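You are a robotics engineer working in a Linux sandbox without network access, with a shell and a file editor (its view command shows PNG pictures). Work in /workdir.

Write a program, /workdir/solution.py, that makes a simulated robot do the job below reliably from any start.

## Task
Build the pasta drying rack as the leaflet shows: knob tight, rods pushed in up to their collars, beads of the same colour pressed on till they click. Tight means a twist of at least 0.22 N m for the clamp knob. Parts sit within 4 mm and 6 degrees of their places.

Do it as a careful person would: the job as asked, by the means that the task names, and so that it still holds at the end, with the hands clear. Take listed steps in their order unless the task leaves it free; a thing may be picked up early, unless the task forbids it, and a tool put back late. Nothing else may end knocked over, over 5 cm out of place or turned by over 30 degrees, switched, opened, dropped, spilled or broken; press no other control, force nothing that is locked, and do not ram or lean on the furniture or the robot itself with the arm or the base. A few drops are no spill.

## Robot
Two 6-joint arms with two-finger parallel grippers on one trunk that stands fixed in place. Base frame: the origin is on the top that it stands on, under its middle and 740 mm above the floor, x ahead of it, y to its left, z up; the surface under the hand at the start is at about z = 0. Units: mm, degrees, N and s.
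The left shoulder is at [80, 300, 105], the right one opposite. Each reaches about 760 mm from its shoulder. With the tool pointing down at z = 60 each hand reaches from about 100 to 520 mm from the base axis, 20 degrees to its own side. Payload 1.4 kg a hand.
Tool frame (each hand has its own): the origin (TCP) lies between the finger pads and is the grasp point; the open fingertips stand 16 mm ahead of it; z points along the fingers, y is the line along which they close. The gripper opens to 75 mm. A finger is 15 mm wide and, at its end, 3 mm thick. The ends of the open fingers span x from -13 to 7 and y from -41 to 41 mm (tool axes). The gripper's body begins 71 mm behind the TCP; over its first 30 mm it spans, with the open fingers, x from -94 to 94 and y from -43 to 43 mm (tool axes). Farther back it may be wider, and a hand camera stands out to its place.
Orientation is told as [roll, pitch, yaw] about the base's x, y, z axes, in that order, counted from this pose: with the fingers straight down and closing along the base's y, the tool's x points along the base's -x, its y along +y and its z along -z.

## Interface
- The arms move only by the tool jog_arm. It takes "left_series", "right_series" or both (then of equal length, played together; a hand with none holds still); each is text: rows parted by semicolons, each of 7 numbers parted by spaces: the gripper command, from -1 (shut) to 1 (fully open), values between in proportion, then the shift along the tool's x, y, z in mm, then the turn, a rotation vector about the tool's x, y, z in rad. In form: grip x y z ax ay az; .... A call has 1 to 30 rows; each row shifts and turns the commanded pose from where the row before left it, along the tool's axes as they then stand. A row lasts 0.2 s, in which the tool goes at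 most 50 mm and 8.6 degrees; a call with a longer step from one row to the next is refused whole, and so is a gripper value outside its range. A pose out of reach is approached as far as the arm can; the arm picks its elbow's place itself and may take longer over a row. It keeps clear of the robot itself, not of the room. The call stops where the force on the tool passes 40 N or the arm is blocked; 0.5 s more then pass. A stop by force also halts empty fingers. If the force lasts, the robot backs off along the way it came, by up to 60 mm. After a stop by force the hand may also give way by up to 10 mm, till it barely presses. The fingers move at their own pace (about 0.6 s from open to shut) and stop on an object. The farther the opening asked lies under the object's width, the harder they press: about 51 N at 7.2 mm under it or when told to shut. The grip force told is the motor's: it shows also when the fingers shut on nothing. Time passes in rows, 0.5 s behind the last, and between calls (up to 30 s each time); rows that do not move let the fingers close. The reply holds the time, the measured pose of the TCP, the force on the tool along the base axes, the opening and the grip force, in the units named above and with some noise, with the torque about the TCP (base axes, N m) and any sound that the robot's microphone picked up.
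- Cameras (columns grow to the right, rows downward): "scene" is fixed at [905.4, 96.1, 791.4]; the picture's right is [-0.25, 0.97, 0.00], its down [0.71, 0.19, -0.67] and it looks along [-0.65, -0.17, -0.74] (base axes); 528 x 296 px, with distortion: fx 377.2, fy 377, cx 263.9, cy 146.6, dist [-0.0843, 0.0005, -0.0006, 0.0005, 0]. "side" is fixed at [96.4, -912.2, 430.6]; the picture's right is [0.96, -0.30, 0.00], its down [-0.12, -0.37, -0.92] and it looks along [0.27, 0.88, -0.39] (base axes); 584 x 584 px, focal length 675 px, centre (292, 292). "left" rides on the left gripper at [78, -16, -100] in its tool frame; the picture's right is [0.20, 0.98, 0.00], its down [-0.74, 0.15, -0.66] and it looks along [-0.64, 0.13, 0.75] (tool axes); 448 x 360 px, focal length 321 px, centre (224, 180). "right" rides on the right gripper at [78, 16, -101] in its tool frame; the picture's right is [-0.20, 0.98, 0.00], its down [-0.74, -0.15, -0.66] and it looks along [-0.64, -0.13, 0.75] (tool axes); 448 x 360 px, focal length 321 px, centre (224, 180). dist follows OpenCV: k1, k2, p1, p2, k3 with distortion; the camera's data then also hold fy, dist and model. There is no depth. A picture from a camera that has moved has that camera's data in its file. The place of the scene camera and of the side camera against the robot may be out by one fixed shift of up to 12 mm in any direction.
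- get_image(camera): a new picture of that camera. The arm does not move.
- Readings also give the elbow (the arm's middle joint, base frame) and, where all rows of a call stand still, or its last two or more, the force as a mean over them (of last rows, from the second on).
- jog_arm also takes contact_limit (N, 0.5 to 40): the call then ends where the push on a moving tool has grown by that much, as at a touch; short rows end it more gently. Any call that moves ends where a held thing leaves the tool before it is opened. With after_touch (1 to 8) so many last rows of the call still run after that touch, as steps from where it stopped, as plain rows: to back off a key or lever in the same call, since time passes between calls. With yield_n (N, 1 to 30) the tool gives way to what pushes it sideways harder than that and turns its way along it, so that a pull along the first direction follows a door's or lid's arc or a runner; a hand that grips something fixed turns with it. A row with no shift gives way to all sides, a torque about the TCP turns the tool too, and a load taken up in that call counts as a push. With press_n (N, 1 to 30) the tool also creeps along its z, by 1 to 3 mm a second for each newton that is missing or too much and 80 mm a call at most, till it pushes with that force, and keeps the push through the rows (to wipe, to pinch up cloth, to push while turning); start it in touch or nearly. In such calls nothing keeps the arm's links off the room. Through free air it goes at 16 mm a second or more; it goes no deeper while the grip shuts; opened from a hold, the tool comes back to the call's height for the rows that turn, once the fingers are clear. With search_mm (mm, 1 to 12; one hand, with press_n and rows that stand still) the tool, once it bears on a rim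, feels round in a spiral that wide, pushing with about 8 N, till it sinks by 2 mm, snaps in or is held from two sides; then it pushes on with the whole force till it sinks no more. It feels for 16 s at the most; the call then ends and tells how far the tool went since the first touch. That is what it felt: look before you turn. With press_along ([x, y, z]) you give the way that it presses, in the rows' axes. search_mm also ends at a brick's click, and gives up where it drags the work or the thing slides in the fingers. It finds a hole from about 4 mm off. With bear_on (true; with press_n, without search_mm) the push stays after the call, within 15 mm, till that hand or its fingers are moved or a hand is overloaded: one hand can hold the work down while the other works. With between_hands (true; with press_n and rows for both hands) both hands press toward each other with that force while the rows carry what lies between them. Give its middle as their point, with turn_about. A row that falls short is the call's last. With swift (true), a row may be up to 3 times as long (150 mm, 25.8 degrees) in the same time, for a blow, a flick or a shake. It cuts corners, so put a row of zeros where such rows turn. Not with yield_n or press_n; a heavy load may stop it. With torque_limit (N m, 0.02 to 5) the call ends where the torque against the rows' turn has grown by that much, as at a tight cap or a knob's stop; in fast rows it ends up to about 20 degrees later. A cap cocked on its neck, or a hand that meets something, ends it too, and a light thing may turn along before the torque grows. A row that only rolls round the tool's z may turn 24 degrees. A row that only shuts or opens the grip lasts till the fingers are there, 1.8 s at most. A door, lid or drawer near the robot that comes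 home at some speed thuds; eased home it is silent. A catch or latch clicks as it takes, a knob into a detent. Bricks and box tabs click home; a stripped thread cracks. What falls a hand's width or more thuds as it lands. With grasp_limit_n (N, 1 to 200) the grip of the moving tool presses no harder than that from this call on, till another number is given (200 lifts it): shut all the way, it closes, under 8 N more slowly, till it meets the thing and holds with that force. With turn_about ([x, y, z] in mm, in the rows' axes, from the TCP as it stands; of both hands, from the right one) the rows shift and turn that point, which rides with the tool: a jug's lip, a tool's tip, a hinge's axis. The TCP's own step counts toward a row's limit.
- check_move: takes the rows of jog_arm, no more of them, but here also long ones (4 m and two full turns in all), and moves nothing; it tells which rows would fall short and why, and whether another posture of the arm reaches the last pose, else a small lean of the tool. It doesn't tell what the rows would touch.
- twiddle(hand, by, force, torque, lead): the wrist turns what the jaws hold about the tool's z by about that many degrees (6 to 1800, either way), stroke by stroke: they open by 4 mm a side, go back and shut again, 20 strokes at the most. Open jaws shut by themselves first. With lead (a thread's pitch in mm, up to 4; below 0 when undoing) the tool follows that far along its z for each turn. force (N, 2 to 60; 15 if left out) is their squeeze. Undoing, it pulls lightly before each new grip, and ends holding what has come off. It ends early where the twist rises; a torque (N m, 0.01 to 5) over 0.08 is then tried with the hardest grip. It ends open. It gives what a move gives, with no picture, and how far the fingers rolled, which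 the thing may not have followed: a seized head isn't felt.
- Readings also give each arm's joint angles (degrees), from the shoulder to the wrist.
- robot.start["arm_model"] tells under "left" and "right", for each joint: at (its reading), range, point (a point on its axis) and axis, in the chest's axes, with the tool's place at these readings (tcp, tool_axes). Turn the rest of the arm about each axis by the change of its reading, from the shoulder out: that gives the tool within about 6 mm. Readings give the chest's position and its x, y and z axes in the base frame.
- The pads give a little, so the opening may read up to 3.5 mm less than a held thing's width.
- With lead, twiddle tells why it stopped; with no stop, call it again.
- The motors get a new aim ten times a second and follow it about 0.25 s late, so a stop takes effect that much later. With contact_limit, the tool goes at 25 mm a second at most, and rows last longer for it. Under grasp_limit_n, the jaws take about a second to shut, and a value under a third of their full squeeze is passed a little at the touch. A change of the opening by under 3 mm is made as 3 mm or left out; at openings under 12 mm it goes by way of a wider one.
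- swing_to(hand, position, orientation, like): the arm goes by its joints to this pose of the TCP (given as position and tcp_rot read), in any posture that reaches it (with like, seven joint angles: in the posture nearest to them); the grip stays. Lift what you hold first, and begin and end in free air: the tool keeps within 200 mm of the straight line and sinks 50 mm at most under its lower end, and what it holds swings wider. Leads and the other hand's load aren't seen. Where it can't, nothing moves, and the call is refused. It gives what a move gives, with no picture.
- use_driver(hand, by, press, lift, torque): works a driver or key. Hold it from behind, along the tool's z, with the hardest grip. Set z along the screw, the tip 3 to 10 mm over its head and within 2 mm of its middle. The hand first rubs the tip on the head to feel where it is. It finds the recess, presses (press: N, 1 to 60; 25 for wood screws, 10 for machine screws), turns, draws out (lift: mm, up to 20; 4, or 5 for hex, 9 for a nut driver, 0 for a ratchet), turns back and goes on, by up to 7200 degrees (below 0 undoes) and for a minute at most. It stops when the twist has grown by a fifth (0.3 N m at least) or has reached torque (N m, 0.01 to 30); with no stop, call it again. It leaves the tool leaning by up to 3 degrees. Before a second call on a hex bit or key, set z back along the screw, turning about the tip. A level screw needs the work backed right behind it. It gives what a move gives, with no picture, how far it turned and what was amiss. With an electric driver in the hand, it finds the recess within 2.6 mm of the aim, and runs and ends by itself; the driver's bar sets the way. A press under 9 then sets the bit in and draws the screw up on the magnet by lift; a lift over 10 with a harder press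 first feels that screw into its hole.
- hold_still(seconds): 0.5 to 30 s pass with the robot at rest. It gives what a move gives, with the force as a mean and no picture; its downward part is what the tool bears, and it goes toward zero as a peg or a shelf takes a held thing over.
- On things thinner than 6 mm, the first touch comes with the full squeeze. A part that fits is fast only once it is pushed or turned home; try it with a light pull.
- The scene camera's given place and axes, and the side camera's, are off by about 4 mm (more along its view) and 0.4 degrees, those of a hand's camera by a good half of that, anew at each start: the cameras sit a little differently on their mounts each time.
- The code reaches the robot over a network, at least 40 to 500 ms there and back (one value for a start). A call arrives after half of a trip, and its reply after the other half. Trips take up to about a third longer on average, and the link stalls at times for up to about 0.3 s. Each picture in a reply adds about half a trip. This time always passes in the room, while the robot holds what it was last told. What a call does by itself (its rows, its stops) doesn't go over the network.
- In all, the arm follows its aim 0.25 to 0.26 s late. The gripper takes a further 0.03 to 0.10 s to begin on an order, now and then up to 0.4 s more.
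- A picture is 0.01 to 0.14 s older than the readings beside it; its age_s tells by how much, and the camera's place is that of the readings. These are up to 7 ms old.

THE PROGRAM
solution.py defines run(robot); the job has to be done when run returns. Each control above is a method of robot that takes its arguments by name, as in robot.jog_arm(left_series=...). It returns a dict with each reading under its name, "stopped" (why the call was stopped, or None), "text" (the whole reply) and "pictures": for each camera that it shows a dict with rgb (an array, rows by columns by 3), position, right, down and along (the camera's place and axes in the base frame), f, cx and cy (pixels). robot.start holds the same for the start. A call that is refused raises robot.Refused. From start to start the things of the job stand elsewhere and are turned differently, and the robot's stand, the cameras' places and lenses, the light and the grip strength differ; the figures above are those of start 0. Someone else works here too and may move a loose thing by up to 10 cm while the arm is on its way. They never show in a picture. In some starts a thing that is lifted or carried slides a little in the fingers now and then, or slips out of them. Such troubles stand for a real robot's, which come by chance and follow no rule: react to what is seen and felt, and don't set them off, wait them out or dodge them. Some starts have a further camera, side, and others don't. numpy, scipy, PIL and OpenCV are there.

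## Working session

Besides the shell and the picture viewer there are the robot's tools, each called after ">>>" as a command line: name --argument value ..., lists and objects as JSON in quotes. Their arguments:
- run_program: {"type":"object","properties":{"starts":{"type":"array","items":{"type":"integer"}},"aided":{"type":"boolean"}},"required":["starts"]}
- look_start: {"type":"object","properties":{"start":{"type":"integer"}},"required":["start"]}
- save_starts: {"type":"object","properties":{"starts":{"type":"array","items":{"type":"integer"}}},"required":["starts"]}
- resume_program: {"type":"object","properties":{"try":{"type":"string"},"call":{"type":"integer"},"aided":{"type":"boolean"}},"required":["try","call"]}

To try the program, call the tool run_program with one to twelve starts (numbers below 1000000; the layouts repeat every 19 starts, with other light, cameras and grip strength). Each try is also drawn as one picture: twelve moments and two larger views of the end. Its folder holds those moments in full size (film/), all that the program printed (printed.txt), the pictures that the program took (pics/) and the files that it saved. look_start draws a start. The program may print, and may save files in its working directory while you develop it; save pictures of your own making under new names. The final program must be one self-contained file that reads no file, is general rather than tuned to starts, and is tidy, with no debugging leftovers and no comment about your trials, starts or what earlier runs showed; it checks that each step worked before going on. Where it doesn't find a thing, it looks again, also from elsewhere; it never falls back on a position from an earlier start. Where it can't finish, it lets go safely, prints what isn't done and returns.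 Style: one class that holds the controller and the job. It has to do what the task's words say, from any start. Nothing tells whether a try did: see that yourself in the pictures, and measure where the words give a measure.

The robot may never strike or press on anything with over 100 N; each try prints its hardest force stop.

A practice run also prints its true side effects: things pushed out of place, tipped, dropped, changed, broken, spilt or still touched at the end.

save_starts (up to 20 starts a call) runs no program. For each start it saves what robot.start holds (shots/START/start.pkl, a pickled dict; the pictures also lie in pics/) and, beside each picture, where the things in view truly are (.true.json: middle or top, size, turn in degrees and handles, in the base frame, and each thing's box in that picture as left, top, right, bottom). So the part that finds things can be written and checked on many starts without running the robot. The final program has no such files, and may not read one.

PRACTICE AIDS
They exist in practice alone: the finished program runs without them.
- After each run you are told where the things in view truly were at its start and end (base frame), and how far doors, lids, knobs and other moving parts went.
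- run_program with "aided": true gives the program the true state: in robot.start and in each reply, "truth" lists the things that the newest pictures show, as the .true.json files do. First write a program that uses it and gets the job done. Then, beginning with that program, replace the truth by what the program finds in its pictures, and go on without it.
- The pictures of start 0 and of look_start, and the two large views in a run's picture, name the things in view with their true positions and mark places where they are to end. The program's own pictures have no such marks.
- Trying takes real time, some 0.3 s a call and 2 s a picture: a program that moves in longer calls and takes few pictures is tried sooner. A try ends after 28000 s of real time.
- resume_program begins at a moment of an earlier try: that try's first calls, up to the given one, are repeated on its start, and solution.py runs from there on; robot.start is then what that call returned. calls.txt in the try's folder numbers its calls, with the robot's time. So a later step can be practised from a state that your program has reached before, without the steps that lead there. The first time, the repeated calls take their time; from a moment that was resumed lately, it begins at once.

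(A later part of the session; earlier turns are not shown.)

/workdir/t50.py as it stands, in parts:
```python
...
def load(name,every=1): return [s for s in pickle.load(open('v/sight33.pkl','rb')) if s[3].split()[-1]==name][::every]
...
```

```bash
cd /workdir && cat devh.py && cat adv.py st.sh lg.sh && ls runs | tail -12 && ls runs/033_start24 | head -40
```

```text
# ======================= DEV HARNESS =======================
import pickle, time, traceback, os
np.set_printoptions(linewidth=200, suppress=True, precision=2)
class Rec:
    def __init__(s, robot, n0=0):
        s.r = robot; s.start = robot.start; s.Refused = robot.Refused; s.calls = []; s.n = n0; s.truth = {}; s.t = 0; s.see(robot.start)
    def see(s, r):
        tr = r.get('truth') or []
        if isinstance(tr, dict): tr = tr['things']
        for t in tr: s.truth[t['name']] = dict(t, n=s.n)
        s.t = r.get('time', s.t)
    def __getattr__(s, k):
        f = getattr(s.r, k)
        def call(**kw):
            r = f(**kw); s.n += 1; s.see(r); s.calls.append((s.n, k, kw, dict(r))); return r
        return call
LOG = None
def say(*a):
    global LOG
    if LOG is None: LOG = open('log.txt', 'w')
    print(*a, file=LOG, flush=True)
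def fmt(T): return '%s y%.1f t%.1f' % (T[:3, 3].round(1), yaw_of(T), angle(T[:3, 2], Z))
_fit = fit_edges; FITS = []
def fit_edges(*a, **k):
    f = _fit(*a, **k); FITS.append(f); return f
class Dev(RackBuilder):
    marks = {}
    def picture(s, hand):
        v = super().picture(hand); v.n = s.robot.n; say('#%d t%.0f PIC %s' % (v.n, s.robot.t, hand)); return v
    def track(s, view, name, *a, **k):
        FITS.clear(); T0 = inv(view.T) @ s.place(name); W0 = s.place(name); r = super().track(view, name, *a, **k)
        F = [f for f in FITS if f]
        if F:
            f = max(F, key=lambda f: f.match * f.count ** .3); o = offset(W0, f.T)
            s.marks.setdefault(getattr(view, 'n', 0), []).append((name, r, f.edges.pixels.astype(np.float32), f.support.astype(np.float32)))
            if name not in ('tray', 'holder') or not r or np.abs(o[:3]).max() > 2:
                say('    %-12s %s m%.2f n%d d%s %s -> %s' % (name, r, f.match, f.count, o[:3].round(1), np.degrees(o[3:]).round(1), fmt(s.place(name))))
        return r
    def judge(s, views, name, T, give):
        r = super().judge(views, name, T, give); s.worths.append((round(float(r[0]), 2), T[:3, 3].round().astype(int).tolist(), round(yaw_of(T)), round(angle(T[:3, 2], Z)))); return r
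    def advance(s, hand, name, local, probe, aside):
        a = s.off_seat(name); r = super().advance(hand, name, local, probe, aside); say('   ADV', name, probe, r, 'aside', np.round(aside + np.zeros(3), 1), 'from', a.round(1), 'to', s.off_seat(name).round(1)); return r
    def rub(s, hand, name, force):
        a = s.off_seat(name); super().rub(hand, name, force); say('   RUB', name, force, 'from', a.round(1), 'to', s.off_seat(name).round(1))
    def lay_anew(s, name, gives):
        t = time.process_time(); say('   LAY ANEW', name); super().lay_anew(name, gives); say('   LAID', name, fmt(s.place(name)), 'cpu %.0f' % (time.process_time() - t))
    def find(s, view, name, *a, **k):
        t = time.time(); s.worths = []; r = super().find(view, name, *a, **k); say('   find', name, r, '%.1fs' % (time.time() - t), sorted(s.worths)[::-1][:4]); return r
    def drive(s, ways, **o):
        p0 = {h: s.arms[h].true[:3, 3] for h in ways}; r = super().drive(ways, **o)
        known = ('time', 'left', 'right', 'chest')
        extra = [l[:110] for l in r['text'].split('\n') if not l.startswith(known) or 'reach' in l or ' hand' in l]
        for h, poses in ways.items():
            a = s.arms[h]
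            say('#%d t%.0f %s %dr %s d%s at%s dq%s F%s M%s g%.1f %s' % (s.robot.n, s.robot.t, h[0], len(poses), {k: np.round(v, 2).tolist() for k, v in o.items()} or '', (a.true[:3, 3] - p0[h]).round(1), a.true[:3, 3].round(1),
                (s.aimed(h) - a.q).round(1), a.force, r[h + '_moment'], a.gap, ' | '.join(extra)))
        return r
    def truth(s, *names):
        for k, v in s.robot.truth.items():
            if any(all(w in k for w in n.split()) for n in names) and 'holder' not in k: say('      TRUTH', k, v['centre'], 'yaw', v['yaw'], 'tilt', v['tilt'], v['foot_top_z'], '@%d' % v['n'])
    def attempt(s, step, *a):
        tag = '_'.join([step.__name__, *map(str, a)])
        if step.__name__ == 'fit' and 'red bead' in s.fitted: tag = 'check_' + a[0]
        if tag in s.__dict__.setdefault('passed', []): return True
        s.mark(tag); say('=== STEP', tag, 't%.0f cpu%.0f' % (s.robot.t, time.process_time()), time.strftime('%H:%M:%S')); r = super().attempt(step, *a)
        say('=== END', tag, r); s.compare(); s.dump()
        if r: s.passed.append(tag)
        if tag == STOP: raise SystemExit
        return r
    def recover(s):
        say('=== RECOVER'); s.compare(); return super().recover()
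    def compare(s):
        o = []
        for k, v in s.robot.truth.items():
            if k in TRUE_NAMES and v['n'] > s.__dict__.get('compared', -1) and s.things[TRUE_NAMES[k]].local is not None:
                n = TRUE_NAMES[k]; e = apply(s.place(n), s.things[n].shape.centre)
                key = (v['centre'], v['yaw'], v['tilt'])
                if s.__dict__.setdefault('told', {}).get(n) != key or np.abs(e - v['centre']).max() > 3.5:
                    o.append('%s %s y%.0f t%.0f e%s' % (n, np.round(v['centre']).astype(int), v['yaw'], v['tilt'], (e - v['centre']).round().astype(int)))
                s.told[n] = key
        s.compared = s.robot.n; say('      TRUTH', ' | '.join(o))
    def mark(s, tag):
        if not CKS: return
        d = {k: v for k, v in s.__dict__.items() if k != 'robot'}
        pickle.dump((s.robot.n, d), open('ck_%s.pkl' % tag.replace(' ', '_'), 'wb')); say('=== CHECKPOINT', tag, s.robot.n)
    def dump(s):
        for c in s.robot.calls:
            for p in c[3].get('pictures', {}).values():
                if 'rgb' in p and not KEEP: p['jpg'] = cv2.imencode('.jpg', p.pop('rgb'), [1, 95])[1]
        pickle.dump(dict(start=s.robot.start, calls=s.robot.calls, marks=s.marks), open('log.pkl', 'wb'))
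def upgrade(c):
    c.__dict__.setdefault("guard", 26); c.__dict__.setdefault("swerve", 0)
    for a in c.arms.values():
        a.__dict__.setdefault('width', 0)
    c.__dict__.setdefault('fitted', set())
    for n, t in c.things.items():
        w = n.split(); f = globals().get(w[-1] + '_shape')
        if f: t.shape = f(*w[:-1])
        elif w[-1] == 'fingers': t.shape = finger_outline()
def run(robot):
    if RESUME:
        n, d = pickle.load(open(RESUME, 'rb')); c = Dev.__new__(Dev); c.__dict__.update(d); c.robot = Rec(robot, n)
        if 'left_position' in robot.start: c.read(robot.start)
        c.marks = {}; upgrade(c)
    else: c = Dev(Rec(robot))
    try: script(c)
    except BaseException: say(traceback.format_exc()); print(traceback.format_exc()[-700:])
    c.dump(); print('calls', c.robot.n, 'pics', sum(k[1] == 'get_image' for k in c.robot.calls), 'cpu %.0f' % time.process_time())
KEEP = False; RESUME = None; CKS = True; STOP = None
TRUE_NAMES = {'pasta rack base': 'base', 'pasta rack post': 'post', 'pasta rack beam': 'beam', 'clamp disc': 'disc', 'clamp knob': 'knob',
              **{c + ' drying rod': c + ' rod' for c in HOLES}, **{c + ' end bead': c + ' bead' for c in HOLES}}
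_need = need
def need(condition, complaint):
    if not condition: say('!!! FAIL', complaint)
    _need(condition, complaint)
def script(c): c.build()
import sys,re,glob
for d in sorted(glob.glob('runs/%03d_start*'%int(sys.argv[1]))):
    o={}; 
    for l in open(d+'/log.txt'):
        m=re.match(r'\s+ADV (.*?) (\d+) (True|False)',l)
        if m: o.setdefault(m[1],[]).append(m[2] if m[3]=='True' else '!'+m[2])
        m=re.match(r'\s+RUB (.*?) [\d.]+ from \[(.*?)\] to \[(.*?)\]',l)
        if m:
            a,b=[list(map(float,x.split())) for x in (m[2],m[3])]; k=1 if 'rod' in m[1] or 'bead' in m[1] else 2
            o.setdefault(m[1],[]).append('R%.0f'%abs(b[k]-a[k]))
    def sq(v):
        v=[x for x in v if x not in('48','75','105','135')]; r=[]
        for x in v:
            if r and r[-1][0]==x: r[-1][1]+=1
            else: r.append([x,1])
        return ' '.join(x if n==1 else '%sx%d'%(x,n) for x,n in r)
    print(d[5:], ' | '.join('%s: %s'%(k[0]+k.split()[-1][:1] if ' ' in k else k,sq(v)) for k,v in o.items()))
#!/bin/bash
# st.sh run start : step summary
grep -E "=== (STEP|REC)|FAIL|TRUTH .|Traceback" runs/$(printf %03d $1)_start$2/log.txt | sed 's/  */ /g; s/\[ /[/g; s/=== //' | sed '2d' | cut -c1-${W:-230}
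#!/bin/bash
# lg.sh run [start] [from-pattern]
d=$(ls -d runs/$(printf %03d $1)_start${2:-*} | head -1)
sed -n "/${3:-.}/,\$p" $d/log.txt | grep -v -E "^(left|right|chest|time)[_ :]" | sed 's/  */ /g; s/\[ /[/g; s/ \]/]/g' | cut -c1-${W:-260}
028_start5
029_start5
030_start5
031_start20
031_start29
031_start38
031_start47
032_start3
033_start24
033_start28
033_start33
033_start41
calls.txt
ck_check_blue_rod.pkl
ck_check_green_rod.pkl
ck_check_red_rod.pkl
ck_check_yellow_rod.pkl
ck_fit_bead_blue_bead.pkl
ck_fit_bead_green_bead.pkl
ck_fit_bead_red_bead.pkl
ck_fit_bead_yellow_bead.pkl
ck_fit_beam.pkl
ck_fit_blue_rod.pkl
ck_fit_disc.pkl
ck_fit_green_rod.pkl
ck_fit_post.pkl
ck_fit_red_rod.pkl
ck_fit_yellow_rod.pkl
ck_park_left.pkl
ck_park_right.pkl
ck_start_knob.pkl
ck_survey.pkl
ck_tighten_knob.pkl
film
film.png
log.pkl
log.txt
ops.pkl
pics
printed.txt
solution.py
```

```bash
cd /workdir && python3 - <<'E'
import pickle,glob
for d in sorted(glob.glob('runs/03[1-3]_start*')):
    try: L=pickle.load(open(d+'/log.pkl','rb'))
    except Exception as e: print(d,e); continue
    for n,k,kw,r in L['calls']:
        t=r.get('text','')
        if 'out of reach' in t or r.get('stopped'):
            ex=[l for l in t.split('\n') if not l.startswith(('time','left_','right_','chest'))]
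            rows=len((kw.get('left_series') or kw.get('right_series')).split(';'))
            if 'torque_limit' in kw: continue
            print(d[5:],n,rows,'stopped=',str(r.get('stopped'))[:80],'|',' // '.join(ex)[:330])
E
python3 adv.py 33
```

```text
031_start20 150 11 stopped= None | right hand out of reach, approached as far as the arm can: row 11 (row 11: the arm would meet the other arm; short by 9.0 mm and 2.0 degrees) // right joints allow a turn about the tool's z of: [130.0, 0.0]
031_start20 153 2 stopped= None | right hand out of reach, approached as far as the arm can: row 2 (row 2: the arm would meet the other arm; short by 8.0 mm and 2.0 degrees) // right joints allow a turn about the tool's z of: [120.0, 0.0]
031_start20 202 13 stopped= None | right hand out of reach, approached as far as the arm can: row 6 (row 6: the arm would meet the other arm; short by 4.0 mm and 1.0 degrees) // right joints allow a turn about the tool's z of: [0.0, -70.0]
031_start20 203 14 stopped= None | right hand out of reach, approached as far as the arm can: row 3 (row 3: the arm would meet the other arm; short by 5.0 mm and 1.0 degrees) // right joints allow a turn about the tool's z of: [0.0, -70.0]
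031_start20 205 6 stopped= None | right hand out of reach, approached as far as the arm can: row 1 (row 1: the arm would meet the other arm; short by 8.0 mm and 2.0 degrees) // right joints allow a turn about the tool's z of: [0.0, -70.0]
031_start20 206 5 stopped= None | right hand out of reach, approached as far as the arm can: row 1 (row 1: the arm would meet the other arm; short by 4.0 mm and 1.0 degrees) // right joints allow a turn about the tool's z of: [0.0, -70.0]
031_start20 207 5 stopped= None | right hand out of reach, approached as far as the arm can: row 1 (row 1: the arm would meet the other arm; short by 3.0 mm and 1.0 degrees) // right joints allow a turn about the tool's z of: [0.0, -70.0]
031_start20 208 5 stopped= None | right hand out of reach, approached as far as the arm can: row 1 (row 1: the arm would meet the other arm; short by 3.0 mm and 0.0 degrees) // right joints allow a turn about the tool's z of: [0.0, -70.0]
031_start20 223 6 stopped= None | right hand out of reach, approached as far as the arm can: row 5 (row 5: the arm would meet the other arm; short by 4.0 mm and 2.0 degrees) // right joints allow a turn about the tool's z of: [100.0, 0.0]
031_start20 225 5 stopped= None | right hand out of reach, approached as far as the arm can: row 1 (row 1: the arm would meet the other arm; short by 12.0 mm and 3.0 degrees) // right joints allow a turn about the tool's z of: [90.0, 0.0]
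031_start20 226 6 stopped= None | right hand out of reach, approached as far as the arm can: row 1 (row 1: the arm would meet the other arm; short by 5.0 mm and 1.0 degrees) // right joints allow a turn about the tool's z of: [90.0, 0.0]
031_start20 227 7 stopped= None | right hand out of reach, approached as far as the arm can: row 1 (row 1: the arm would meet the other arm; short by 4.0 mm and 1.0 degrees) // right joints allow a turn about the tool's z of: [90.0, 0.0]
031_start20 228 8 stopped= None | right hand out of reach, approached as far as the arm can: row 1 (row 1: the arm would meet the other arm; short by 4.0 mm and 1.0 degrees) // right joints allow a turn about the tool's z of: [90.0, 0.0]
031_start20 229 9 stopped= None | right hand out of reach, approached as far as the arm can: row 1 (row 1: the arm would meet the other arm; short by 5.0 mm and 1.0 degrees) // right joints allow a turn about the tool's z of: [90.0, 0.0]
031_start20 230 11 stopped= None | right hand out of reach, approached as far as the arm can: row 1 (row 1: the arm would meet the other arm; short by 4.0 mm and 1.0 degrees) // right joints allow a turn about the tool's z of: [90.0, 0.0]
031_start20 231 12 stopped= None | right hand out of reach, approached as far as the arm can: row 1 (row 1: the arm would meet the other arm; short by 4.0 mm and 1.0 degrees) // right joints allow a turn about the tool's z of: [90.0, 0.0]
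031_start20 246 5 stopped= None | left hand out of reach, approached as far as the arm can: row 1 (row 1: joint 4 at its end (1 is at the shoulder); short by 8.0 mm and 2.0 degrees) // left joints allow a turn about the tool's z of: [110.0, -130.0] // right joints allow a turn about the tool's z of: [120.0, -120.0]
031_start29 147 10 stopped= None | left hand out of reach, approached as far as the arm can: row 8 (row 8: the arm would meet the other arm; short by 1.0 mm and 5.0 degrees) // left joints allow a turn about the tool's z of: [0.0, -70.0]
031_start29 152 20 stopped= None | left hand out of reach, approached as far as the arm can: row 2 (row 2: joint 4 at its end (1 is at the shoulder); short by 2.0 mm and 4.0 degrees) // left joints allow a turn about the tool's z of: [40.0, -10.0]
031_start29 160 19 stopped= None | left hand out of reach, approached as far as the arm can: row 1 (row 1: joint 4 at its end (1 is at the shoulder); short by 3.0 mm and 4.0 degrees) // left joints allow a turn about the tool's z of: [40.0, -10.0]
031_start29 168 20 stopped= None | left hand out of reach, approached as far as the arm can: row 2 (row 2: joint 4 at its end (1 is at the shoulder); short by 2.0 mm and 4.0 degrees) // left joints allow a turn about the tool's z of: [40.0, -10.0]
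031_start29 178 20 stopped= None | left hand out of reach, approached as far as the arm can: row 1 (row 1: joint 4 at its end (1 is at the shoulder); short by 2.0 mm and 3.0 degrees) // left joints allow a turn about the tool's z of: [40.0, -10.0]
031_start29 186 20 stopped= None | left hand out of reach, approached as far as the arm can: row 2 (row 2: joint 4 at its end (1 is at the shoulder); short by 2.0 mm and 4.0 degrees) // left joints allow a turn about the tool's z of: [40.0, -10.0]
031_start29 194 19 stopped= None | left hand out of reach, approached as far as the arm can: row 1 (row 1: joint 4 at its end (1 is at the shoulder); short by 2.0 mm and 5.0 degrees) // left joints allow a turn about the tool's z of: [40.0, -10.0]
031_start29 202 20 stopped= None | left hand out of reach, approached as far as the arm can: row 2 (row 2: joint 4 at its end (1 is at the shoulder); short by 2.0 mm and 4.0 degrees) // left joints allow a turn about the tool's z of: [30.0, -10.0]
031_start29 212 20 stopped= None | left hand out of reach, approached as far as the arm can: row 2 (row 2: joint 4 at its end (1 is at the shoulder); short by 1.0 mm and 4.0 degrees) // left joints allow a turn about the tool's z of: [40.0, -10.0]
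031_start29 220 20 stopped= None | left hand out of reach, approached as far as the arm can: row 2 (row 2: joint 4 at its end (1 is at the shoulder); short by 2.0 mm and 4.0 degrees) // left joints allow a turn about the tool's z of: [40.0, -10.0]
031_start29 233 20 stopped= None | left hand out of reach, approached as far as the arm can: row 1 (row 1: joint 4 at its end (1 is at the shoulder); short by 3.0 mm and 5.0 degrees) // left joints allow a turn about the tool's z of: [40.0, -10.0]
031_start29 243 20 stopped= None | left hand out of reach, approached as far as the arm can: row 1 (row 1: joint 4 at its end (1 is at the shoulder); short by 2.0 mm and 6.0 degrees) // left joints allow a turn about the tool's z of: [40.0, -10.0]
031_start29 251 19 stopped= None | left hand out of reach, approached as far as the arm can: row 1 (row 1: joint 4 at its end (1 is at the shoulder); short by 1.0 mm and 4.0 degrees) // left joints allow a turn about the tool's z of: [40.0, -10.0]
031_start29 259 20 stopped= None | left hand out of reach, approached as far as the arm can: row 1 (row 1: joint 4 at its end (1 is at the shoulder); short by 3.0 mm and 3.0 degrees) // left joints allow a turn about the tool's z of: [40.0, -10.0]
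031_start29 267 20 stopped= None | left hand out of reach, approached as far as the arm can: row 2 (row 2: joint 4 at its end (1 is at the shoulder); short by 1.0 mm and 5.0 degrees) // left joints allow a turn about the tool's z of: [40.0, -10.0]
031_start29 277 20 stopped= None | left hand out of reach, approached as far as the arm can: row 2 (row 2: joint 4 at its end (1 is at the shoulder); short by 2.0 mm and 4.0 degrees) // left joints allow a turn about the tool's z of: [30.0, -10.0]
031_start29 285 20 stopped= None | left hand out of reach, approached as far as the arm can: row 2 (row 2: joint 4 at its end (1 is at the shoulder); short by 1.0 mm and 4.0 degrees) // left joints allow a turn about the tool's z of: [30.0, -10.0]
031_start29 293 20 stopped= None | left hand out of reach, approached as far as the arm can: row 1 (row 1: joint 4 at its end (1 is at the shoulder); short by 2.0 mm and 5.0 degrees) // left joints allow a turn about the tool's z of: [40.0, -10.0]
031_start29 301 20 stopped= None | left hand out of reach, approached as far as the arm can: row 2 (row 2: joint 4 at its end (1 is at the shoulder); short by 1.0 mm and 4.0 degrees) // left joints allow a turn about the tool's z of: [30.0, -10.0]
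031_start29 311 20 stopped= None | left hand out of reach, approached as far as the arm can: row 2 (row 2: joint 4 at its end (1 is at the shoulder); short by 2.0 mm and 4.0 degrees) // left joints allow a turn about the tool's z of: [30.0, -10.0]
031_start29 322 6 stopped= None | left hand out of reach, approached as far as the arm can: row 4 (row 4: the arm would meet the other arm; short by 1.0 mm and 7.0 degrees) // left joints allow a turn about the tool's z of: [0.0, -70.0]
031_start29 325 9 stopped= None | left hand out of reach, approached as far as the arm can: row 9 (row 9: the arm would meet the other arm; short by 3.0 mm and 1.0 degrees) // left joints allow a turn about the tool's z of: [0.0, -80.0]
031_start29 326 7 stopped= None | left hand out of reach, approached as far as the arm can: row 1 (row 1: the arm would meet the other arm; short by 3.0 mm and 1.0 degrees) // left joints allow a turn about the tool's z of: [0.0, -80.0]
031_start29 327 5 stopped= None | left hand out of reach, approached as far as the arm can: row 1 (row 1: the arm would meet the other arm; short by 4.0 mm and 1.0 degrees) // left joints allow a turn about the tool's z of: [0.0, -80.0]
031_start29 328 4 stopped= None | left hand out of reach, approached as far as the arm can: row 1 (row 1: the arm would meet the other arm; short by 5.0 mm and 1.0 degrees) // left joints allow a turn about the tool's z of: [0.0, -80.0]
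031_start29 329 2 stopped= None | left hand out of reach, approached as far as the arm can: row 1 (row 1: the arm would meet the other arm; short by 11.0 mm and 3.0 degrees) // left joints allow a turn about the tool's z of: [0.0, -80.0]
031_start38 168 16 stopped= None | right hand out of reach, approached as far as the arm can: row 15 (row 15: the arm would meet the other arm; short by 30.0 mm and 4.0 degrees) // right joints allow a turn about the tool's z of: [120.0, 0.0]
031_start38 171 4 stopped= None | right hand out of reach, approached as far as the arm can: row 1 (row 1: the arm would meet the other arm; short by 5.0 mm and 1.0 degrees) // right joints allow a turn about the tool's z of: [120.0, 0.0]
031_start38 174 4 stopped= None | right hand out of reach, approached as far as the arm can: row 2 (row 2: the arm would meet the other arm; short by 16.0 mm and 3.0 degrees) // right joints allow a turn about the tool's z of: [120.0, 0.0]
031_start38 177 3 stopped= None | right hand out of reach, approached as far as the arm can: row 2 (row 2: the arm would meet the other arm; short by 22.0 mm and 4.0 degrees) // right joints allow a turn about the tool's z of: [120.0, 0.0]
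031_start38 180 3 stopped= None | right hand out of reach, approached as far as the arm can: row 2 (row 2: the arm would meet the other arm; short by 14.0 mm and 2.0 degrees) // right joints allow a turn about the tool's z of: [120.0, 0.0]
031_start38 183 2 stopped= None | right hand out of reach, approached as far as the arm can: row 2 (row 2: the arm would meet the other arm; short by 12.0 mm and 2.0 degrees) // right joints allow a turn about the tool's z of: [120.0, 0.0]
033_start24 292 4 stopped= None | right hand out of reach, approached as far as the arm can: row 3 (row 3: the arm would meet the other arm; short by 4.0 mm and 1.0 degrees) // right joints allow a turn about the tool's z of: [80.0, 0.0]
033_start24 897 4 stopped= None | left hand out of reach, approached as far as the arm can: row 3 (row 3: the arm would meet the other arm; short by 3.0 mm and 1.0 degrees) // left joints allow a turn about the tool's z of: [90.0, 0.0] // right joints allow a turn about the tool's z of: [180.0, 0.0] // heard: snap
033_start24 912 18 stopped= stopped in row 14 (left hand): the force on the tool passed its limit at 47 N (t | left joints allow a turn about the tool's z of: [130.0, -110.0] // stops so far: 1, the hardest at 47 N // stopped in row 14 (left hand): the force on the tool passed its limit at 47 N (the readings are from after the stop) (hand on the other arm); the commanded pose is now the measured one
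033_start41 43 15 stopped= None | right hand out of reach, approached as far as the arm can: row 15 (row 15: the arm would meet the other arm; short by 6.0 mm and 2.0 degrees) // right joints allow a turn about the tool's z of: [160.0, 0.0]
033_start41 610 5 stopped= None | right hand out of reach, approached as far as the arm can: row 1 (row 1: the arm would meet the other arm; short by 3.0 mm and 1.0 degrees) // left joints allow a turn about the tool's z of: [0.0, -180.0] // right joints allow a turn about the tool's z of: [0.0, -70.0]
033_start41 612 1 stopped= None | left hand out of reach, approached as far as the arm can: row 1 (row 1: the arm would meet the other arm; short by 6.0 mm and 1.0 degrees) // left joints allow a turn about the tool's z of: [60.0, -180.0] // right joints allow a turn about the tool's z of: [0.0, -70.0]
033_start41 624 20 stopped= None | right hand out of reach, approached as far as the arm can: row 16 (row 16: the arm would meet the other arm; short by 27.0 mm and 3.0 degrees) // right joints allow a turn about the tool's z of: [60.0, 0.0]
033_start41 629 5 stopped= None | left hand out of reach, approached as far as the arm can: row 1 (row 1: the arm would meet the other arm; short by 4.0 mm and 1.0 degrees) // left joints allow a turn about the tool's z of: [90.0, 0.0]
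033_start41 637 5 stopped= None | right hand out of reach, approached as far as the arm can: row 2 (row 2: the arm would meet the other arm; short by 5.0 mm and 0.0 degrees) // right joints allow a turn about the tool's z of: [90.0, 0.0]
033_start41 638 5 stopped= None | right hand out of reach, approached as far as the arm can: row 1 (row 1: the arm would meet the other arm; short by 5.0 mm and 0.0 degrees) // right joints allow a turn about the tool's z of: [90.0, 0.0]
033_start24 post: 8 22 | beam: !8x43 8 25 | disc: 8 25 | knob: 8 | br: 12 26 !75 | gr: 12 26 !135x2 | yr: !12 12 26 !135 | rr: 12 26 | bb: !10x2 10 | gb: 10 | yb: !10x6 10 | rb: !10x8 10
033_start28 post: 8 22 | beam: 8 25 | disc: 8 25 | knob: 8 | br: 12 !26 R3 26 | gr: 12 !26 R4 26 | yr: 12 26 | rr: !12x2 12 26 | bb: !10 10 | gb: 10 | yb: !10x6 10 | rb: !10x4 10
033_start33 post: !8x2 8 22 | beam: !8x28 8 25 | disc: 8 25 | knob: 8 | br: 12 26 !105 | gr: 12 !26 R4 26 | yr: 12 !26 R2 26 | rr: 12 !26 R5 26 | bb: !10x7 10 | gb: !10 10 | yb: 10 | rb: !10x2 10
033_start41 post: 8 22 | beam: !8x28 8 25 | disc: 8 25 | knob: 8 | br: 12 !26 R4 26 | gr: 12 !26 R3 26 | yr: 12 26 | rr: 12 !26 R3 26 | bb: 10 | gb: !10x56
```

```bash
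cd /workdir; grep -l "swing_to" *.py runs/*/calls.txt | head; W=230 ./lg.sh 33 24 '^#890 ' | head -50 | grep -v "^ " ; echo; W=230 ./lg.sh 33 41 '^#606 ' | head -70 | grep -v "^ "
```

```text
#890 t1264 l 7r d[0.6 -12.9 -0.] at[214.3 73. 164.5] dq[-0.1 -0.2 0.6 -0.7 -0.1 -0.2] F[0.7 0.4 -0.4] M[-0.04, 0.01, -0.04] g19.6 
#891 t1264 PIC right
#892 t1264 PIC left
#893 t1266 l 3r d[-0.2 -0.8 -0.1] at[214.2 72.6 164.] dq[0.3 -0.2 0.2 -4.1 -1.2 -0.1] F[-1.9 5.5 -2.4] M[-0.04, -0.01, -0.01] g19.6 
#893 t1266 r 2r d[-1.8 0.1 0.4] at[230.2 -96.4 151.2] dq[0.1 -0.2 -1. -3.5 -2.6 0.1] F[1.1 -3.9 -1.2] M[0.05, -0.01, 0.01] g8.9 
#894 t1267 l 4r d[0.3 -0.9 0.5] at[214.5 71.7 164.4] dq[0.4 -0.2 -0.1 -9.2 -3.1 -0.3] F[-3.3 9. -4.] M[-0.03, -0.05, -0.01] g19.6 
#894 t1267 r 3r d[0.1 1. 0.1] at[230.4 -95.3 151.3] dq[0.5 -0. -1.2 -6.5 -5. 0.1] F[-0.5 -6.2 -0.7] M[0.11, -0.01, 0.03] g8.9 
#895 t1269 l 4r d[0.2 -1.1 0.1] at[214.6 70.5 164.5] dq[0.6 -0. -0.5 -14.2 -4.8 -0.4] F[-1.2 10.2 -0.3] M[0.04, 0.02, 0.02] g19.6 
#895 t1269 r 3r d[-0. 1. 0.3] at[230.4 -94.4 151.7] dq[0.9 0.1 -1.6 -9. -7.4 -0.1] F[-0.4 -11.2 -0.4] M[0.07, -0.06, 0.08] g8.9 
#896 t1270 l 4r d[0.2 -0.6 0.1] at[214.8 70. 164.6] dq[1. 0.3 -0.9 -18. -6. -0.2] F[-2.4 14.8 -0.6] M[0.07, 0.05, 0.04] g19.6 
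#896 t1270 r 3r d[0.2 0.4 0.1] at[230.5 -93.9 151.8] dq[1.4 0.1 -1.8 -11.1 -9.5 -0.] F[-0.9 -13.2 -1.] M[0.08, -0.06, 0.03] g8.9 
#897 t1271 l 4r d[-0.2 -0.8 0.2] at[214.6 69.2 164.7] dq[0. 0. 0. 0. 0. 0.] F[-2.1 15.8 -0.8] M[0.01, -0.01, 0.03] g19.6 left hand out of reach, approached as far as the arm can: row 3 (row 3: the arm would meet the other arm; sho
#897 t1271 r 3r d[0. 0.7 0.1] at[230.6 -93.2 151.8] dq[0. 0. 0. 0. 0. 0.] F[-0.2 -15.2 -1.] M[0.08, -0.02, 0.04] g8.9 left hand out of reach, approached as far as the arm can: row 3 (row 3: the arm would meet the other arm; shor |
#898 t1272 l 3r d[0. -0.5 -0.] at[214.6 68.7 164.7] dq[-0.3 -0.1 1. 0.7 0.6 0.3] F[-1.5 13.5 2.7] M[0.08, 0.06, -0.02] g19.6 
#898 t1272 r 3r d[0.7 -0.1 0.4] at[231.2 -93.3 152.2] dq[-0.3 -0.5 -0.1 -0.4 1. 0.1] F[0.7 -12.5 1.5] M[-0.21, -0.01, 0.09] g8.9 
#899 t1273 l 1r d[0.2 -0.3 0.2] at[214.8 68.4 165.] dq[-0.2 -0.2 0.6 -0.2 -0.3 -0.4] F[0.5 12.5 3.4] M[0.16, 0.08, -0.04] g19.6 
#900 t1274 l 1r d[9.8 -37.4 4.7] at[224.6 31. 169.6] dq[-0.7 -0.5 1.5 7.7 2.8 -1.5] F[-1. 10.5 0.2] M[-0.85, -0.07, 0.26] g39.6 
#901 t1277 l 11r d[1.5 0.1 16.4] at[226.1 31.1 186.] dq[0.4 1.2 -7.6 9.2 2. -0.7] F[-1.4 10.1 -11.6] M[-0.4, -0.22, 0.17] g39.7 
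#902 t1282 r 20r d[3.4 13.1 12.7] at[239.5 -52.6 183.3] dq[0.9 0.9 0.9 7.3 9.2 -2.4] F[2. -14. 0.5] M[1.64, 0.45, -0.27] g9.0 
#903 t1282 PIC left
#904 t1282 PIC right
!!! FAIL the beam is not where it was
=== RECOVER
#905 t1286 l 3r d[5.8 -12.7 -1.1] at[233.9 22.7 197.5] dq[1.2 2.3 -4.4 7.9 3.3 -0.2] F[0.4 16.4 -1.] M[-1.33, 0.09, -0.29] g39.5 
#905 t1286 r 7r d[0.7 5.9 5.8] at[241.8 -45.6 188.9] dq[1.3 0.7 -1.9 2. 3.1 -1.6] F[-3.7 -20.1 -8.7] M[1.32, -0.27, 0.03] g9.0 
#906 t1287 l 3r d[1.9 -4. -4.3] at[235.8 18.7 193.2] dq[0.4 2.2 -4.1 5.6 0.4 -3.6] F[-4. 14.9 2.8] M[0.28, -0.03, 0.36] g39.6 
#907 t1288 l 1r d[0.1 0.2 -0.1] at[236. 18.9 193.1] dq[0.3 2.2 -4.1 5.6 0.3 -3.6] F[-1.7 13.6 3.3] M[0.23, 0.06, 0.28] g39.7 
#908 t1290 l 9r d[9.2 -26.7 45.7] at[245.2 -7.8 238.8] dq[-0.1 3. -9.4 22.8 7. -3.3] F[0.5 0.1 2.9] M[0.1, 0.01, 0.01] g39.6 
#909 t1291 r 3r d[-3.2 10.5 1.1] at[239.1 -20.7 195.7] dq[-0. 0.1 -3. 5.1 2.6 -6.1] F[0.1 -12.1 -5.3] M[-0.07, -0.2, -0.4] g9.0 
#910 t1292 r 1r d[5.5 7.4 7.6] at[244.6 -13.3 203.4] dq[0.1 0. -2.9 8. 4. -4.6] F[2.3 -12.7 -4.3] M[0.35, 0.03, 0.29] g39.0 
#911 t1295 r 10r d[12.7 -10. 37.8] at[257.4 -23.3 241.1] dq[0. 0.2 -6.9 18.9 7.9 -9.2] F[0.8 -5.2 -6.5] M[0.29, -0.19, 0.16] g39.0 
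=== END fit_bead_red bead True
=== CHECKPOINT check_blue rod 911
=== STEP check_blue rod t1295 cpu96 22:09:08
#912 t1298 l 18r d[55.7 65.9 -12.6] at[303.8 51. 268.7] dq[0. 0. 0. 0. 0. 0.] F[-0.2 0.6 -0.2] M[0.0, 0.09, -0.05] g39.6 stops so far: 1, the hardest at 47 N | stopped in row 14 (left hand): the force on the tool passed its limit 

#606 t1057 l 2r d[0.4 -3.9 -0.4] at[317.7 121.9 163.8] dq[0.8 0.2 -0.1 -2.3 -1.6 0.3] F[0.1 2.4 -0.2] M[0.06, 0.02, 0.05] g19.6 
#606 t1057 r 2r d[0.6 2.1 -0.4] at[313.2 -44. 148.6] dq[0.1 0.3 0.3 -2.9 -1.7 0.1] F[-1.6 -2.7 0.] M[-0.11, -0.01, -0.03] g8.9 
#607 t1059 l 4r d[0.2 -0.9 0.2] at[317.9 121.1 164.] dq[1.1 0.2 -0.3 -5.4 -4.7 0.3] F[2.1 4. 0.9] M[0.06, 0.0, 0.03] g19.6 
#607 t1059 r 3r d[0.4 0.5 0.3] at[313.6 -43.4 148.9] dq[0.7 0. -0.2 -5.8 -4.1 0.2] F[0. -5.8 -0.3] M[-0.04, 0.01, -0.01] g8.9 
#608 t1061 l 5r d[-0. -0.8 -0.2] at[317.9 120.3 163.8] dq[1.8 0.4 -0.8 -8.6 -7.9 0.2] F[-3.5 13.2 -2.5] M[0.01, -0.04, -0.02] g19.6 
#608 t1061 r 4r d[0.2 1. 0.6] at[313.8 -42.5 149.6] dq[1.5 0.1 -0.8 -9.1 -6.7 0.2] F[0.4 -10.7 -0.9] M[0.05, 0.0, 0.05] g8.9 
#609 t1062 l 5r d[-0.2 -0.8 0.1] at[317.6 119.5 163.9] dq[2.3 0.8 -1.4 -11.2 -10.3 -0.1] F[0.6 12.5 0.3] M[0.1, 0.02, -0.03] g19.6 
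#609 t1062 r 3r d[0.4 0.7 0.1] at[314.2 -41.7 149.6] dq[1.8 0.1 -1. -11.6 -8.5 0.] F[-0.1 -12.2 0.2] M[-0.05, -0.02, 0.04] g8.9 
#610 t1063 l 5r d[-0. -0.4 -0.1] at[317.6 119.2 163.8] dq[0. 0. 0. 0. 0. 0.] F[0.1 13. 0.9] M[0.07, 0.03, -0.01] g19.6 right hand out of reach, approached as far as the arm can: row 1 (row 1: the arm would meet the other arm; sho
#610 t1063 r 4r d[0.1 -0.1 0.1] at[314.2 -41.8 149.7] dq[0. 0. 0. 0. 0. 0.] F[1.5 -11.1 1.3] M[-0.06, 0.02, -0.03] g8.9 right hand out of reach, approached as far as the arm can: row 1 (row 1: the arm would meet the other arm; sho
#611 t1064 l 3r d[0.8 -0.1 -0.4] at[318.4 119. 163.4] dq[-0.4 0.2 0. 1.1 1.2 -0.] F[-0.5 12. 0.4] M[0.12, 0.03, 0.0] g19.6 
#611 t1064 r 3r d[0.1 -0.3 -0.4] at[314.3 -42.1 149.3] dq[-0.6 -0.1 0.6 0.7 0.6 0.1] F[2. -9.8 1.7] M[-0.02, 0.04, 0.05] g8.9 
!!! FAIL the blue bead did not click
=== RECOVER
#612 t1065 l 1r d[0.2 -0.1 0.] at[318.6 119. 163.4] dq[0. 0. 0. 0. 0. 0.] F[-1.2 14.2 -1.1] M[0.0, -0.02, -0.01] g19.6 left hand out of reach, approached as far as the arm can: row 1 (row 1: the arm would meet the other arm; shor
#612 t1065 r 1r d[0.1 0.1 -0.1] at[314.4 -42. 149.2] dq[0. 0. 0. 0. 0. 0.] F[-1.5 -14.1 0.4] M[0.05, 0.01, 0.05] g8.9 left hand out of reach, approached as far as the arm can: row 1 (row 1: the arm would meet the other arm; shor
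#613 t1067 l 4r d[-0.2 -0. -0.] at[318.4 118.9 163.4] dq[-0.6 -0.3 0.5 1.1 1.1 -0.5] F[3.5 6.5 4.6] M[0.22, 0.04, 0.05] g19.6 
#614 t1068 l 4r d[1.1 0.6 -2.5] at[319.4 119.5 160.9] dq[-0.6 -0.2 -0.2 1.8 1. -0.5] F[0.8 8.5 2.9] M[0.21, 0.04, 0.05] g19.6 
#615 t1070 l 4r d[1. 0.3 -3.8] at[320.4 119.8 157.1] dq[-0.9 -0.4 -0.3 2.1 0.6 -1.2] F[0.4 9.9 3.8] M[0.16, 0.05, 0.03] g19.6 
#616 t1071 l 1r d[0.1 -0.5 -0.3] at[320.5 119.3 156.7] dq[-0.1 -0.2 0.4 -0.2 -0.1 -0.7] F[-3.3 15.4 -0.3] M[0.05, 0.07, -0.04] g19.6 
#617 t1072 l 1r d[7.2 -44.6 2.9] at[327.7 74.7 159.6] dq[-1.7 -0.1 0.1 8. 7.4 -1.3] F[-0.6 4.8 0.7] M[-0.39, 0.1, 0.01] g39.8 
#618 t1075 l 12r d[-4.2 1.4 12.6] at[323.5 76.1 172.2] dq[-0.4 -0.9 -5.5 5.4 3.7 -0.3] F[-1.8 5.6 -10.8] M[-0.06, -0.35, -0.11] g40.0 
#619 t1076 r 4r d[4.4 12.1 1.1] at[319.3 0.3 162.4] dq[0. -0.3 -0.4 3.6 3.2 0.1] F[1. -14.1 -0.6] M[0.86, 0.07, 0.56] g9.0 
#620 t1077 r 1r d[0. 13. 16.8] at[319.4 13.4 179.2] dq[-0.4 0.7 0.1 6.8 6.3 -1.5] F[-4.7 -14.2 -1.5] M[1.44, -0.47, -0.32] g38.6 
#621 t1080 r 11r d[-3.6 -3.1 31.9] at[315.8 10.3 211.] dq[-1.4 -0.2 -4.1 10.8 8.3 -3.7] F[0.2 -0.8 -3.6] M[0.28, -0.18, -0.16] g38.8 
=== END fit_bead_blue bead True
=== CHECKPOINT fit_bead_green bead 621
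=== STEP fit_bead_green bead t1080 cpu83 22:03:20
#622 t1117 l 29r d[-257.8 394.7 -113.] at[92.1 436.6 104.] dq[-10.8 0.1 -25.5 10.8 2.8 -5.9] F[0.4 0.8 -0.2] M[0.04, 0.0, 0.01] g39.6 
#623 t1118 r 1r d[0.1 -0. 0.2] at[330. 21. 228.2] dq[-1.3 0.1 -3.4 16.3 8.8 -2.9] F[0.3 -0.3 -3.5] M[0.01, -0.14, -0.05] g39.0 
#624 t1122 r 20r d[-138.7 280.8 81.6] at[191.2 301.8 309.8] dq[0. 0. 0. 0. 0. 0.] F[-2.1 -5.3 -3.3] M[0.07, 0.0, -0.04] g39.0 right hand out of reach, approached as far as the arm can: row 16 (row 16: the arm would meet the other 
!!! FAIL there is no way to the green bead
=== RECOVER
#625 t1123 l 1r d[0. 0. 0.] at[92. 436.5 104.] dq[0. -0.1 0.3 -0. 0.3 0.3] F[0.3 0.1 0.4] M[0.0, -0.01, 0.02] g39.6 
#625 t1123 r 1r d[0.5 0.2 -1.1] at[191.7 302.2 309.5] dq[-0. 0. 0.3 -0.3 -0.1 0.] F[1.4 1.5 1.4] M[-0.06, 0.06, 0.02] g39.0 
#626 t1124 l 1r d[-0. -0. -0.1] at[92. 436.5 103.9] dq[0. -0.1 0.3 -0. 0.3 0.3] F[0.5 2.4 0.9] M[0.02, -0.01, -0.01] g39.6 
#627 t1125 l 1r d[0. 0. 0.] at[92. 436.5 103.9] dq[0. -0.1 0.3 -0. 0.3 0.3] F[0.3 1.1 -0.3] M[0.05, -0.02, -0.02] g39.6 
#628 t1127 l 7r d[-2.4 4. 43.6] at[89.7 440.5 147.5] dq[0.1 0.4 -0.3 0.1 0. -0.] F[0.3 -0.3 -0.8] M[0.01, -0.04, 0.01] g39.6 
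#629 t1158 l 5r d[-0.7 1.5 1.1] at[89. 442. 148.5] dq[0. 0. 0. 0. 0. 0.] F[0.7 0.5 -0.4] M[0.08, -0.05, 0.04] g39.6 left hand out of reach, approached as far as the arm can: row 1 (row 1: the arm would meet the other arm; shor
#630 t1162 r 20r d[58.6 -632.8 -103.3] at[250.4 -330. 205.2] dq[-0.7 -0.3 0.6 0.1 -0.4 -0.7] F[0.6 0.7 1.2] M[0.02, -0.03, -0.01] g39.0 
#631 t1164 l 5r d[-39.2 41.9 55.4] at[49.8 484.1 204.] dq[0.3 -0.2 0.1 -0.1 0.3 0.2] F[0.5 -1.6 -2.8] M[0.02, -0.04, 0.03] g39.6 
#632 t1165 r 1r d[0. 0. 0.] at[250.3 -330.1 205.1] dq[-0.6 -0.3 0.5 0.1 -0.3 -0.6] F[0.7 0.2 1.3] M[0.01, -0.02, 0.01] g39.0 
#633 t1173 r 30r d[-85.6 617.7 -130.9] at[164.7 287.6 74.2] dq[0.1 0.3 0.1 0.4 -0.3 0.2] F[0.6 3. 1.9] M[-0.02, 0.02, 0.04] g39.0 
#634 t1173 PIC right
#635 t1175 r 7r d[-3.2 16. -26.5] at[161.7 304.5 48.8] dq[0.3 1.4 -1.7 0.2 -0. 0.5] F[-1. -2.3 -0.3] M[-0.01, -0.01, -0.02] g39.0 
#636 t1175 PIC right
#637 t1177 r 5r d[-0.1 0.4 -1.9] at[161.5 305.1 47.1] dq[0. 0. 0. 0. 0. 0.] F[-0.6 -1.7 -0.2] M[0.0, -0.02, 0.01] g39.0 right hand out of reach, approached as far as the arm can: row 2 (row 2: the arm would meet the other arm; sho
#638 t1178 r 5r d[0. 0. 0.] at[161.5 305.1 47.1] dq[0. 0. 0. 0. 0. 0.] F[0.4 -3.2 0.] M[0.01, -0.05, 0.03] g39.0 right hand out of reach, approached as far as the arm can: row 1 (row 1: the arm would meet the other arm; sho
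#639 t1179 r 1r d[0.1 0.5 -0.5] at[161.6 305.6 46.6] dq[0. -0.2 0.2 -0.1 0. 0.] F[0.4 -1.1 -0.5] M[0.02, -0.04, 0.0] g0.0 
#640 t1180 r 1r d[0. -0.4 0.1] at[161.7 305.2 46.7] dq[-0. -0.3 0.5 -0.4 -0.1 -0.1] F[-0.5 -2.7 -0.2] M[0.04, -0.06, -0.01] g40.0 
#641 t1182 r 7r d[-1.8 -32.5 29.2] at[159.8 272.7 75.9] dq[-0.3 -1. 0.7 0.1 -0.4 -0.5] F[0.6 2.3 0.] M[0.04, -0.02, -0.05] g40.0 
#642 t1182 PIC right
!!! FAIL the jaws missed the green bead
=== RECOVER
#643 t1183 l 1r d[-0.3 -0.3 1.2] at[49.2 484.7 206.5] dq[0.2 -0.2 0.3 -0.2 0.2 0.1] F[0.6 -1.3 -0.8] M[0.03, -0.04, 0.0] g39.6 
#643 t1183 r 1r d[-0.1 0. -0.5] at[159.5 272.4 75.2] dq[-0.2 -0. -0. 0.2 -0.4 -0.3] F[0.8 2.8 1.5] M[-0.09, -0.01, -0.02] g40.0 
#644 t1215 l 14r d[196.4 -150.6 -2.1] at[245.6 334.1 204.4] dq[0.2 0.4 -0.3 0. -0.2 -0.2] F[0.9 0.3 2.] M[-0.03, 0.07, -0.01] g39.6 
#645 t1222 r 27r d[89.1 -601.4 131.2] at[248.5 -329.3 205.7] dq[-0.6 0. 0.5 -0.2 -0.2 -0.8] F[2.1 1. 1.] M[-0.04, -0.04, -0.04] g40.0 
#646 t1223 l 1r d[0. 0. 0.] at[245.7 334.1 204.1] dq[0.2 0.4 -0.4 0.1 -0.2 -0.2] F[0.1 -0.4 0.1] M[-0.03, -0.02, 0.0] g39.6 
#647 t1227 l 16r d[-76. 26. -120.6] at[169.7 360.1 83.5] dq[0. 0.2 0.6 -0.1 -0.3 0.1] F[1.3 1.5 0.6] M[0.01, 0.0, -0.04] g39.6 
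```

```bash
cd /workdir; grep -l search_mm *.py runs/*/calls.txt; W=200 ./lg.sh 33 41 'STEP fit_beam' | grep -E "ADV|TRUTH|post  " | head -50
```

```text
ex4.py
 ADV beam 8 False aside [0. 0. 0.] from [-0.3 -0.6 28.8] to [2.4 2.3 25.4]
 ADV beam 8 False aside [0. -0.5 0.] from [-0. -0. 29.7] to [3.5 3. 24.1]
 ADV beam 8 False aside [-0.5 -0.5 0.] from [-0.3 -0.5 28.7] to [3.1 2.3 24.6]
 ADV beam 8 False aside [-0.5 -0.5 0.] from [-0.1 0.1 29.1] to [1.3 2.1 24.3]
 ADV beam 8 False aside [-0.5 -0.5 0.] from [-0.5 -0.4 28.3] to [2.2 1.8 24.8]
 ADV beam 8 False aside [-0.5 -1. 0.] from [-0.4 -1. 30.1] to [1.3 1.8 24.4]
 ADV beam 8 False aside [-1. -1. 0.] from [-1.1 -0.5 29.9] to [1.6 -0.4 24.6]
 ADV beam 8 False aside [-1.5 -1. 0.] from [-1.2 -0.6 29.2] to [1.2 1.9 24.4]
 ADV beam 8 False aside [-1. -1.5 0.] from [-1.4 -1.6 31.1] to [0.2 2.1 25.3]
 ADV beam 8 False aside [-1. -2. 0.] from [-0.9 -1.7 29.4] to [1.7 1.8 25.2]
 ADV beam 8 False aside [-1. -2. 0.] from [-1.1 -1.8 29.6] to [1.8 1.8 25.]
 ADV beam 8 False aside [-1.5 -2. 0.] from [-1.6 -1.5 27.5] to [1. 0.2 25.3]
 ADV beam 8 False aside [-1. -2.5 0.] from [-0.7 -2.9 29.7] to [0.7 0.9 25.1]
 ADV beam 8 False aside [-3. -0. 0.] from [-2.2 0.4 29.4] to [-1.1 1.7 25.2]
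 TRUTH base [225 2 15] y-88 t0 e[1 1 2] | post [225 1 99] y-88 t0 e[1 2 -1] | beam [221 2 185] y-84 t1 e[3 0 0]
 ADV beam 8 False aside [0. 0. 0.] from [0.1 -0.7 28.8] to [1.9 3.2 25.4]
 ADV beam 8 False aside [0. -0.5 0.] from [0.2 0.6 28.6] to [2.7 1.7 25.6]
 ADV beam 8 False aside [0. -0.5 0.] from [0. -1. 28.] to [1.9 1.5 24.6]
 ADV beam 8 False aside [-0.5 -0.5 0.] from [-0.6 -0.8 30.1] to [1.3 1.7 24.2]
 ADV beam 8 False aside [-0.5 -1. 0.] from [-0.4 -1.3 31.3] to [1.5 1.8 25.2]
 ADV beam 8 False aside [-1. -1. 0.] from [-1. -0.1 28.] to [1. 0.8 24.8]
 ADV beam 8 False aside [-1. -1.5 0.] from [-1.5 -2.1 29.8] to [2.5 1.8 24.7]
 ADV beam 8 False aside [-1.5 -1. 0.] from [-1.4 -0.7 27.8] to [0.9 1.9 25.1]
 ADV beam 8 False aside [-1. -2. 0.] from [-1.6 -1.9 29.2] to [0.6 1.9 25.]
 ADV beam 8 False aside [-0.5 -2.5 0.] from [-0.8 -3.1 29.1] to [1.3 0.6 25.1]
 ADV beam 8 False aside [-2.5 -0.5 0.] from [-2.6 -0.5 28.8] to [1.1 1.1 25.]
 ADV beam 8 False aside [-2. -2. 0.] from [-2.4 -1.5 27.6] to [0.1 1.9 25.2]
 ADV beam 8 False aside [-1.5 -2.5 0.] from [-1.8 -2.2 27.9] to [1.4 1.7 24.9]
 ADV beam 8 False aside [-1. -3. 0.] from [-0.3 -2.6 29.7] to [1.1 0.5 25.2]
 TRUTH post [225 2 99] y-88 t0 e[1 0 0] | beam [223 -1 185] y-84 t0 e[2 0 1]
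 ADV beam 8 True aside [0. 0. 0.] from [0.2 -0.1 27.6] to [-0.5 1.4 15.1]
 ADV beam 25 True aside [0. 0. 0.] from [0. 0.6 15.] to [0.1 -0.2 0.7]
 TRUTH beam [225 2 151] y-88 t0 e[2 -1 0]
 ADV disc 8 True aside [0. 0. 0.] from [-0. -0.3 27.7] to [0.4 -0.2 18.4]
 ADV disc 25 True aside [0. 0. 0.] from [0.3 -0.1 18.4] to [0.7 -0.9 1.9]
 TRUTH post [225 1 99] y-88 t0 e[1 1 0] | disc [226 1 170] y-119 t0 e[0 1 0]
 ADV knob 8 True aside [0. 0. 0.] from [0.6 0.1 15.9] to [0.1 -0.2 7.3]
 TRUTH post [225 2 99] y-87 t0 e[1 0 -1] | knob [225 2 198] y110 t0 e[2 0 0]
 TRUTH post [225 2 99] y-89 t0 e[2 0 -1] | beam [225 2 151] y-91 t0 e[2 0 0] | disc [225 2 170] y-128 t0 e[2 0 0] | knob [225 2 191] y30 t0 e[2 0 0]
 ADV blue rod 12 True aside [0. 0. 0.] from [0.4 -137.8 1.] to [-0.3 -123.4 -0.7]
 ADV blue rod 26 False aside [0. 0. 0.] from [-0.3 -123.4 -0.4] to [1.7 -113.9 -0.2]
 ADV blue rod 26 True aside [0. 0. 0.] from [1.3 -118.4 3.1] to [-0. -112.7 1.]
 ADV blue rod 48 True aside [0. 0. 0.] from [-0. -112.7 1.] to [-0.1 -88. 0.5]
 ADV blue rod 75 True aside [0. 0. 0.] from [-0.1 -88. 0.5] to [-0.9 -60.5 0.7]
 ADV blue rod 105 True aside [0. 0. 0.] from [-0.9 -60.5 0.7] to [-0.9 -30.4 0.3]
 ADV blue rod 135 True aside [0. 0. 0.] from [-0.9 -30.4 0.3] to [-1. -0. 0.2]
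 TRUTH post [225 2 99] y-87 t0 e[1 -2 -1] | beam [225 2 151] y-88 t0 e[1 1 0] | disc [226 2 170] y-126 t0 e[1 -2 0] | blue rod [313 4 151] y-124 t88 e[1 1 -1] | knob [225 2 191] y32 t0 e[2 -2 0]
 ADV green rod 12 True aside [0. 0. 0.] from [1.4 -139.2 -0.1] to [-1.5 -124.4 -2.]
 ADV green rod 26 False aside [0. 0. 0.] from [-1.3 -124.4 -1.5] to [-1.4 -117.1 -3.3]
 ADV green rod 26 True aside [0. 0. 0.] from [-0.9 -119.2 1.7] to [-1.9 -108.2 0.7]
```

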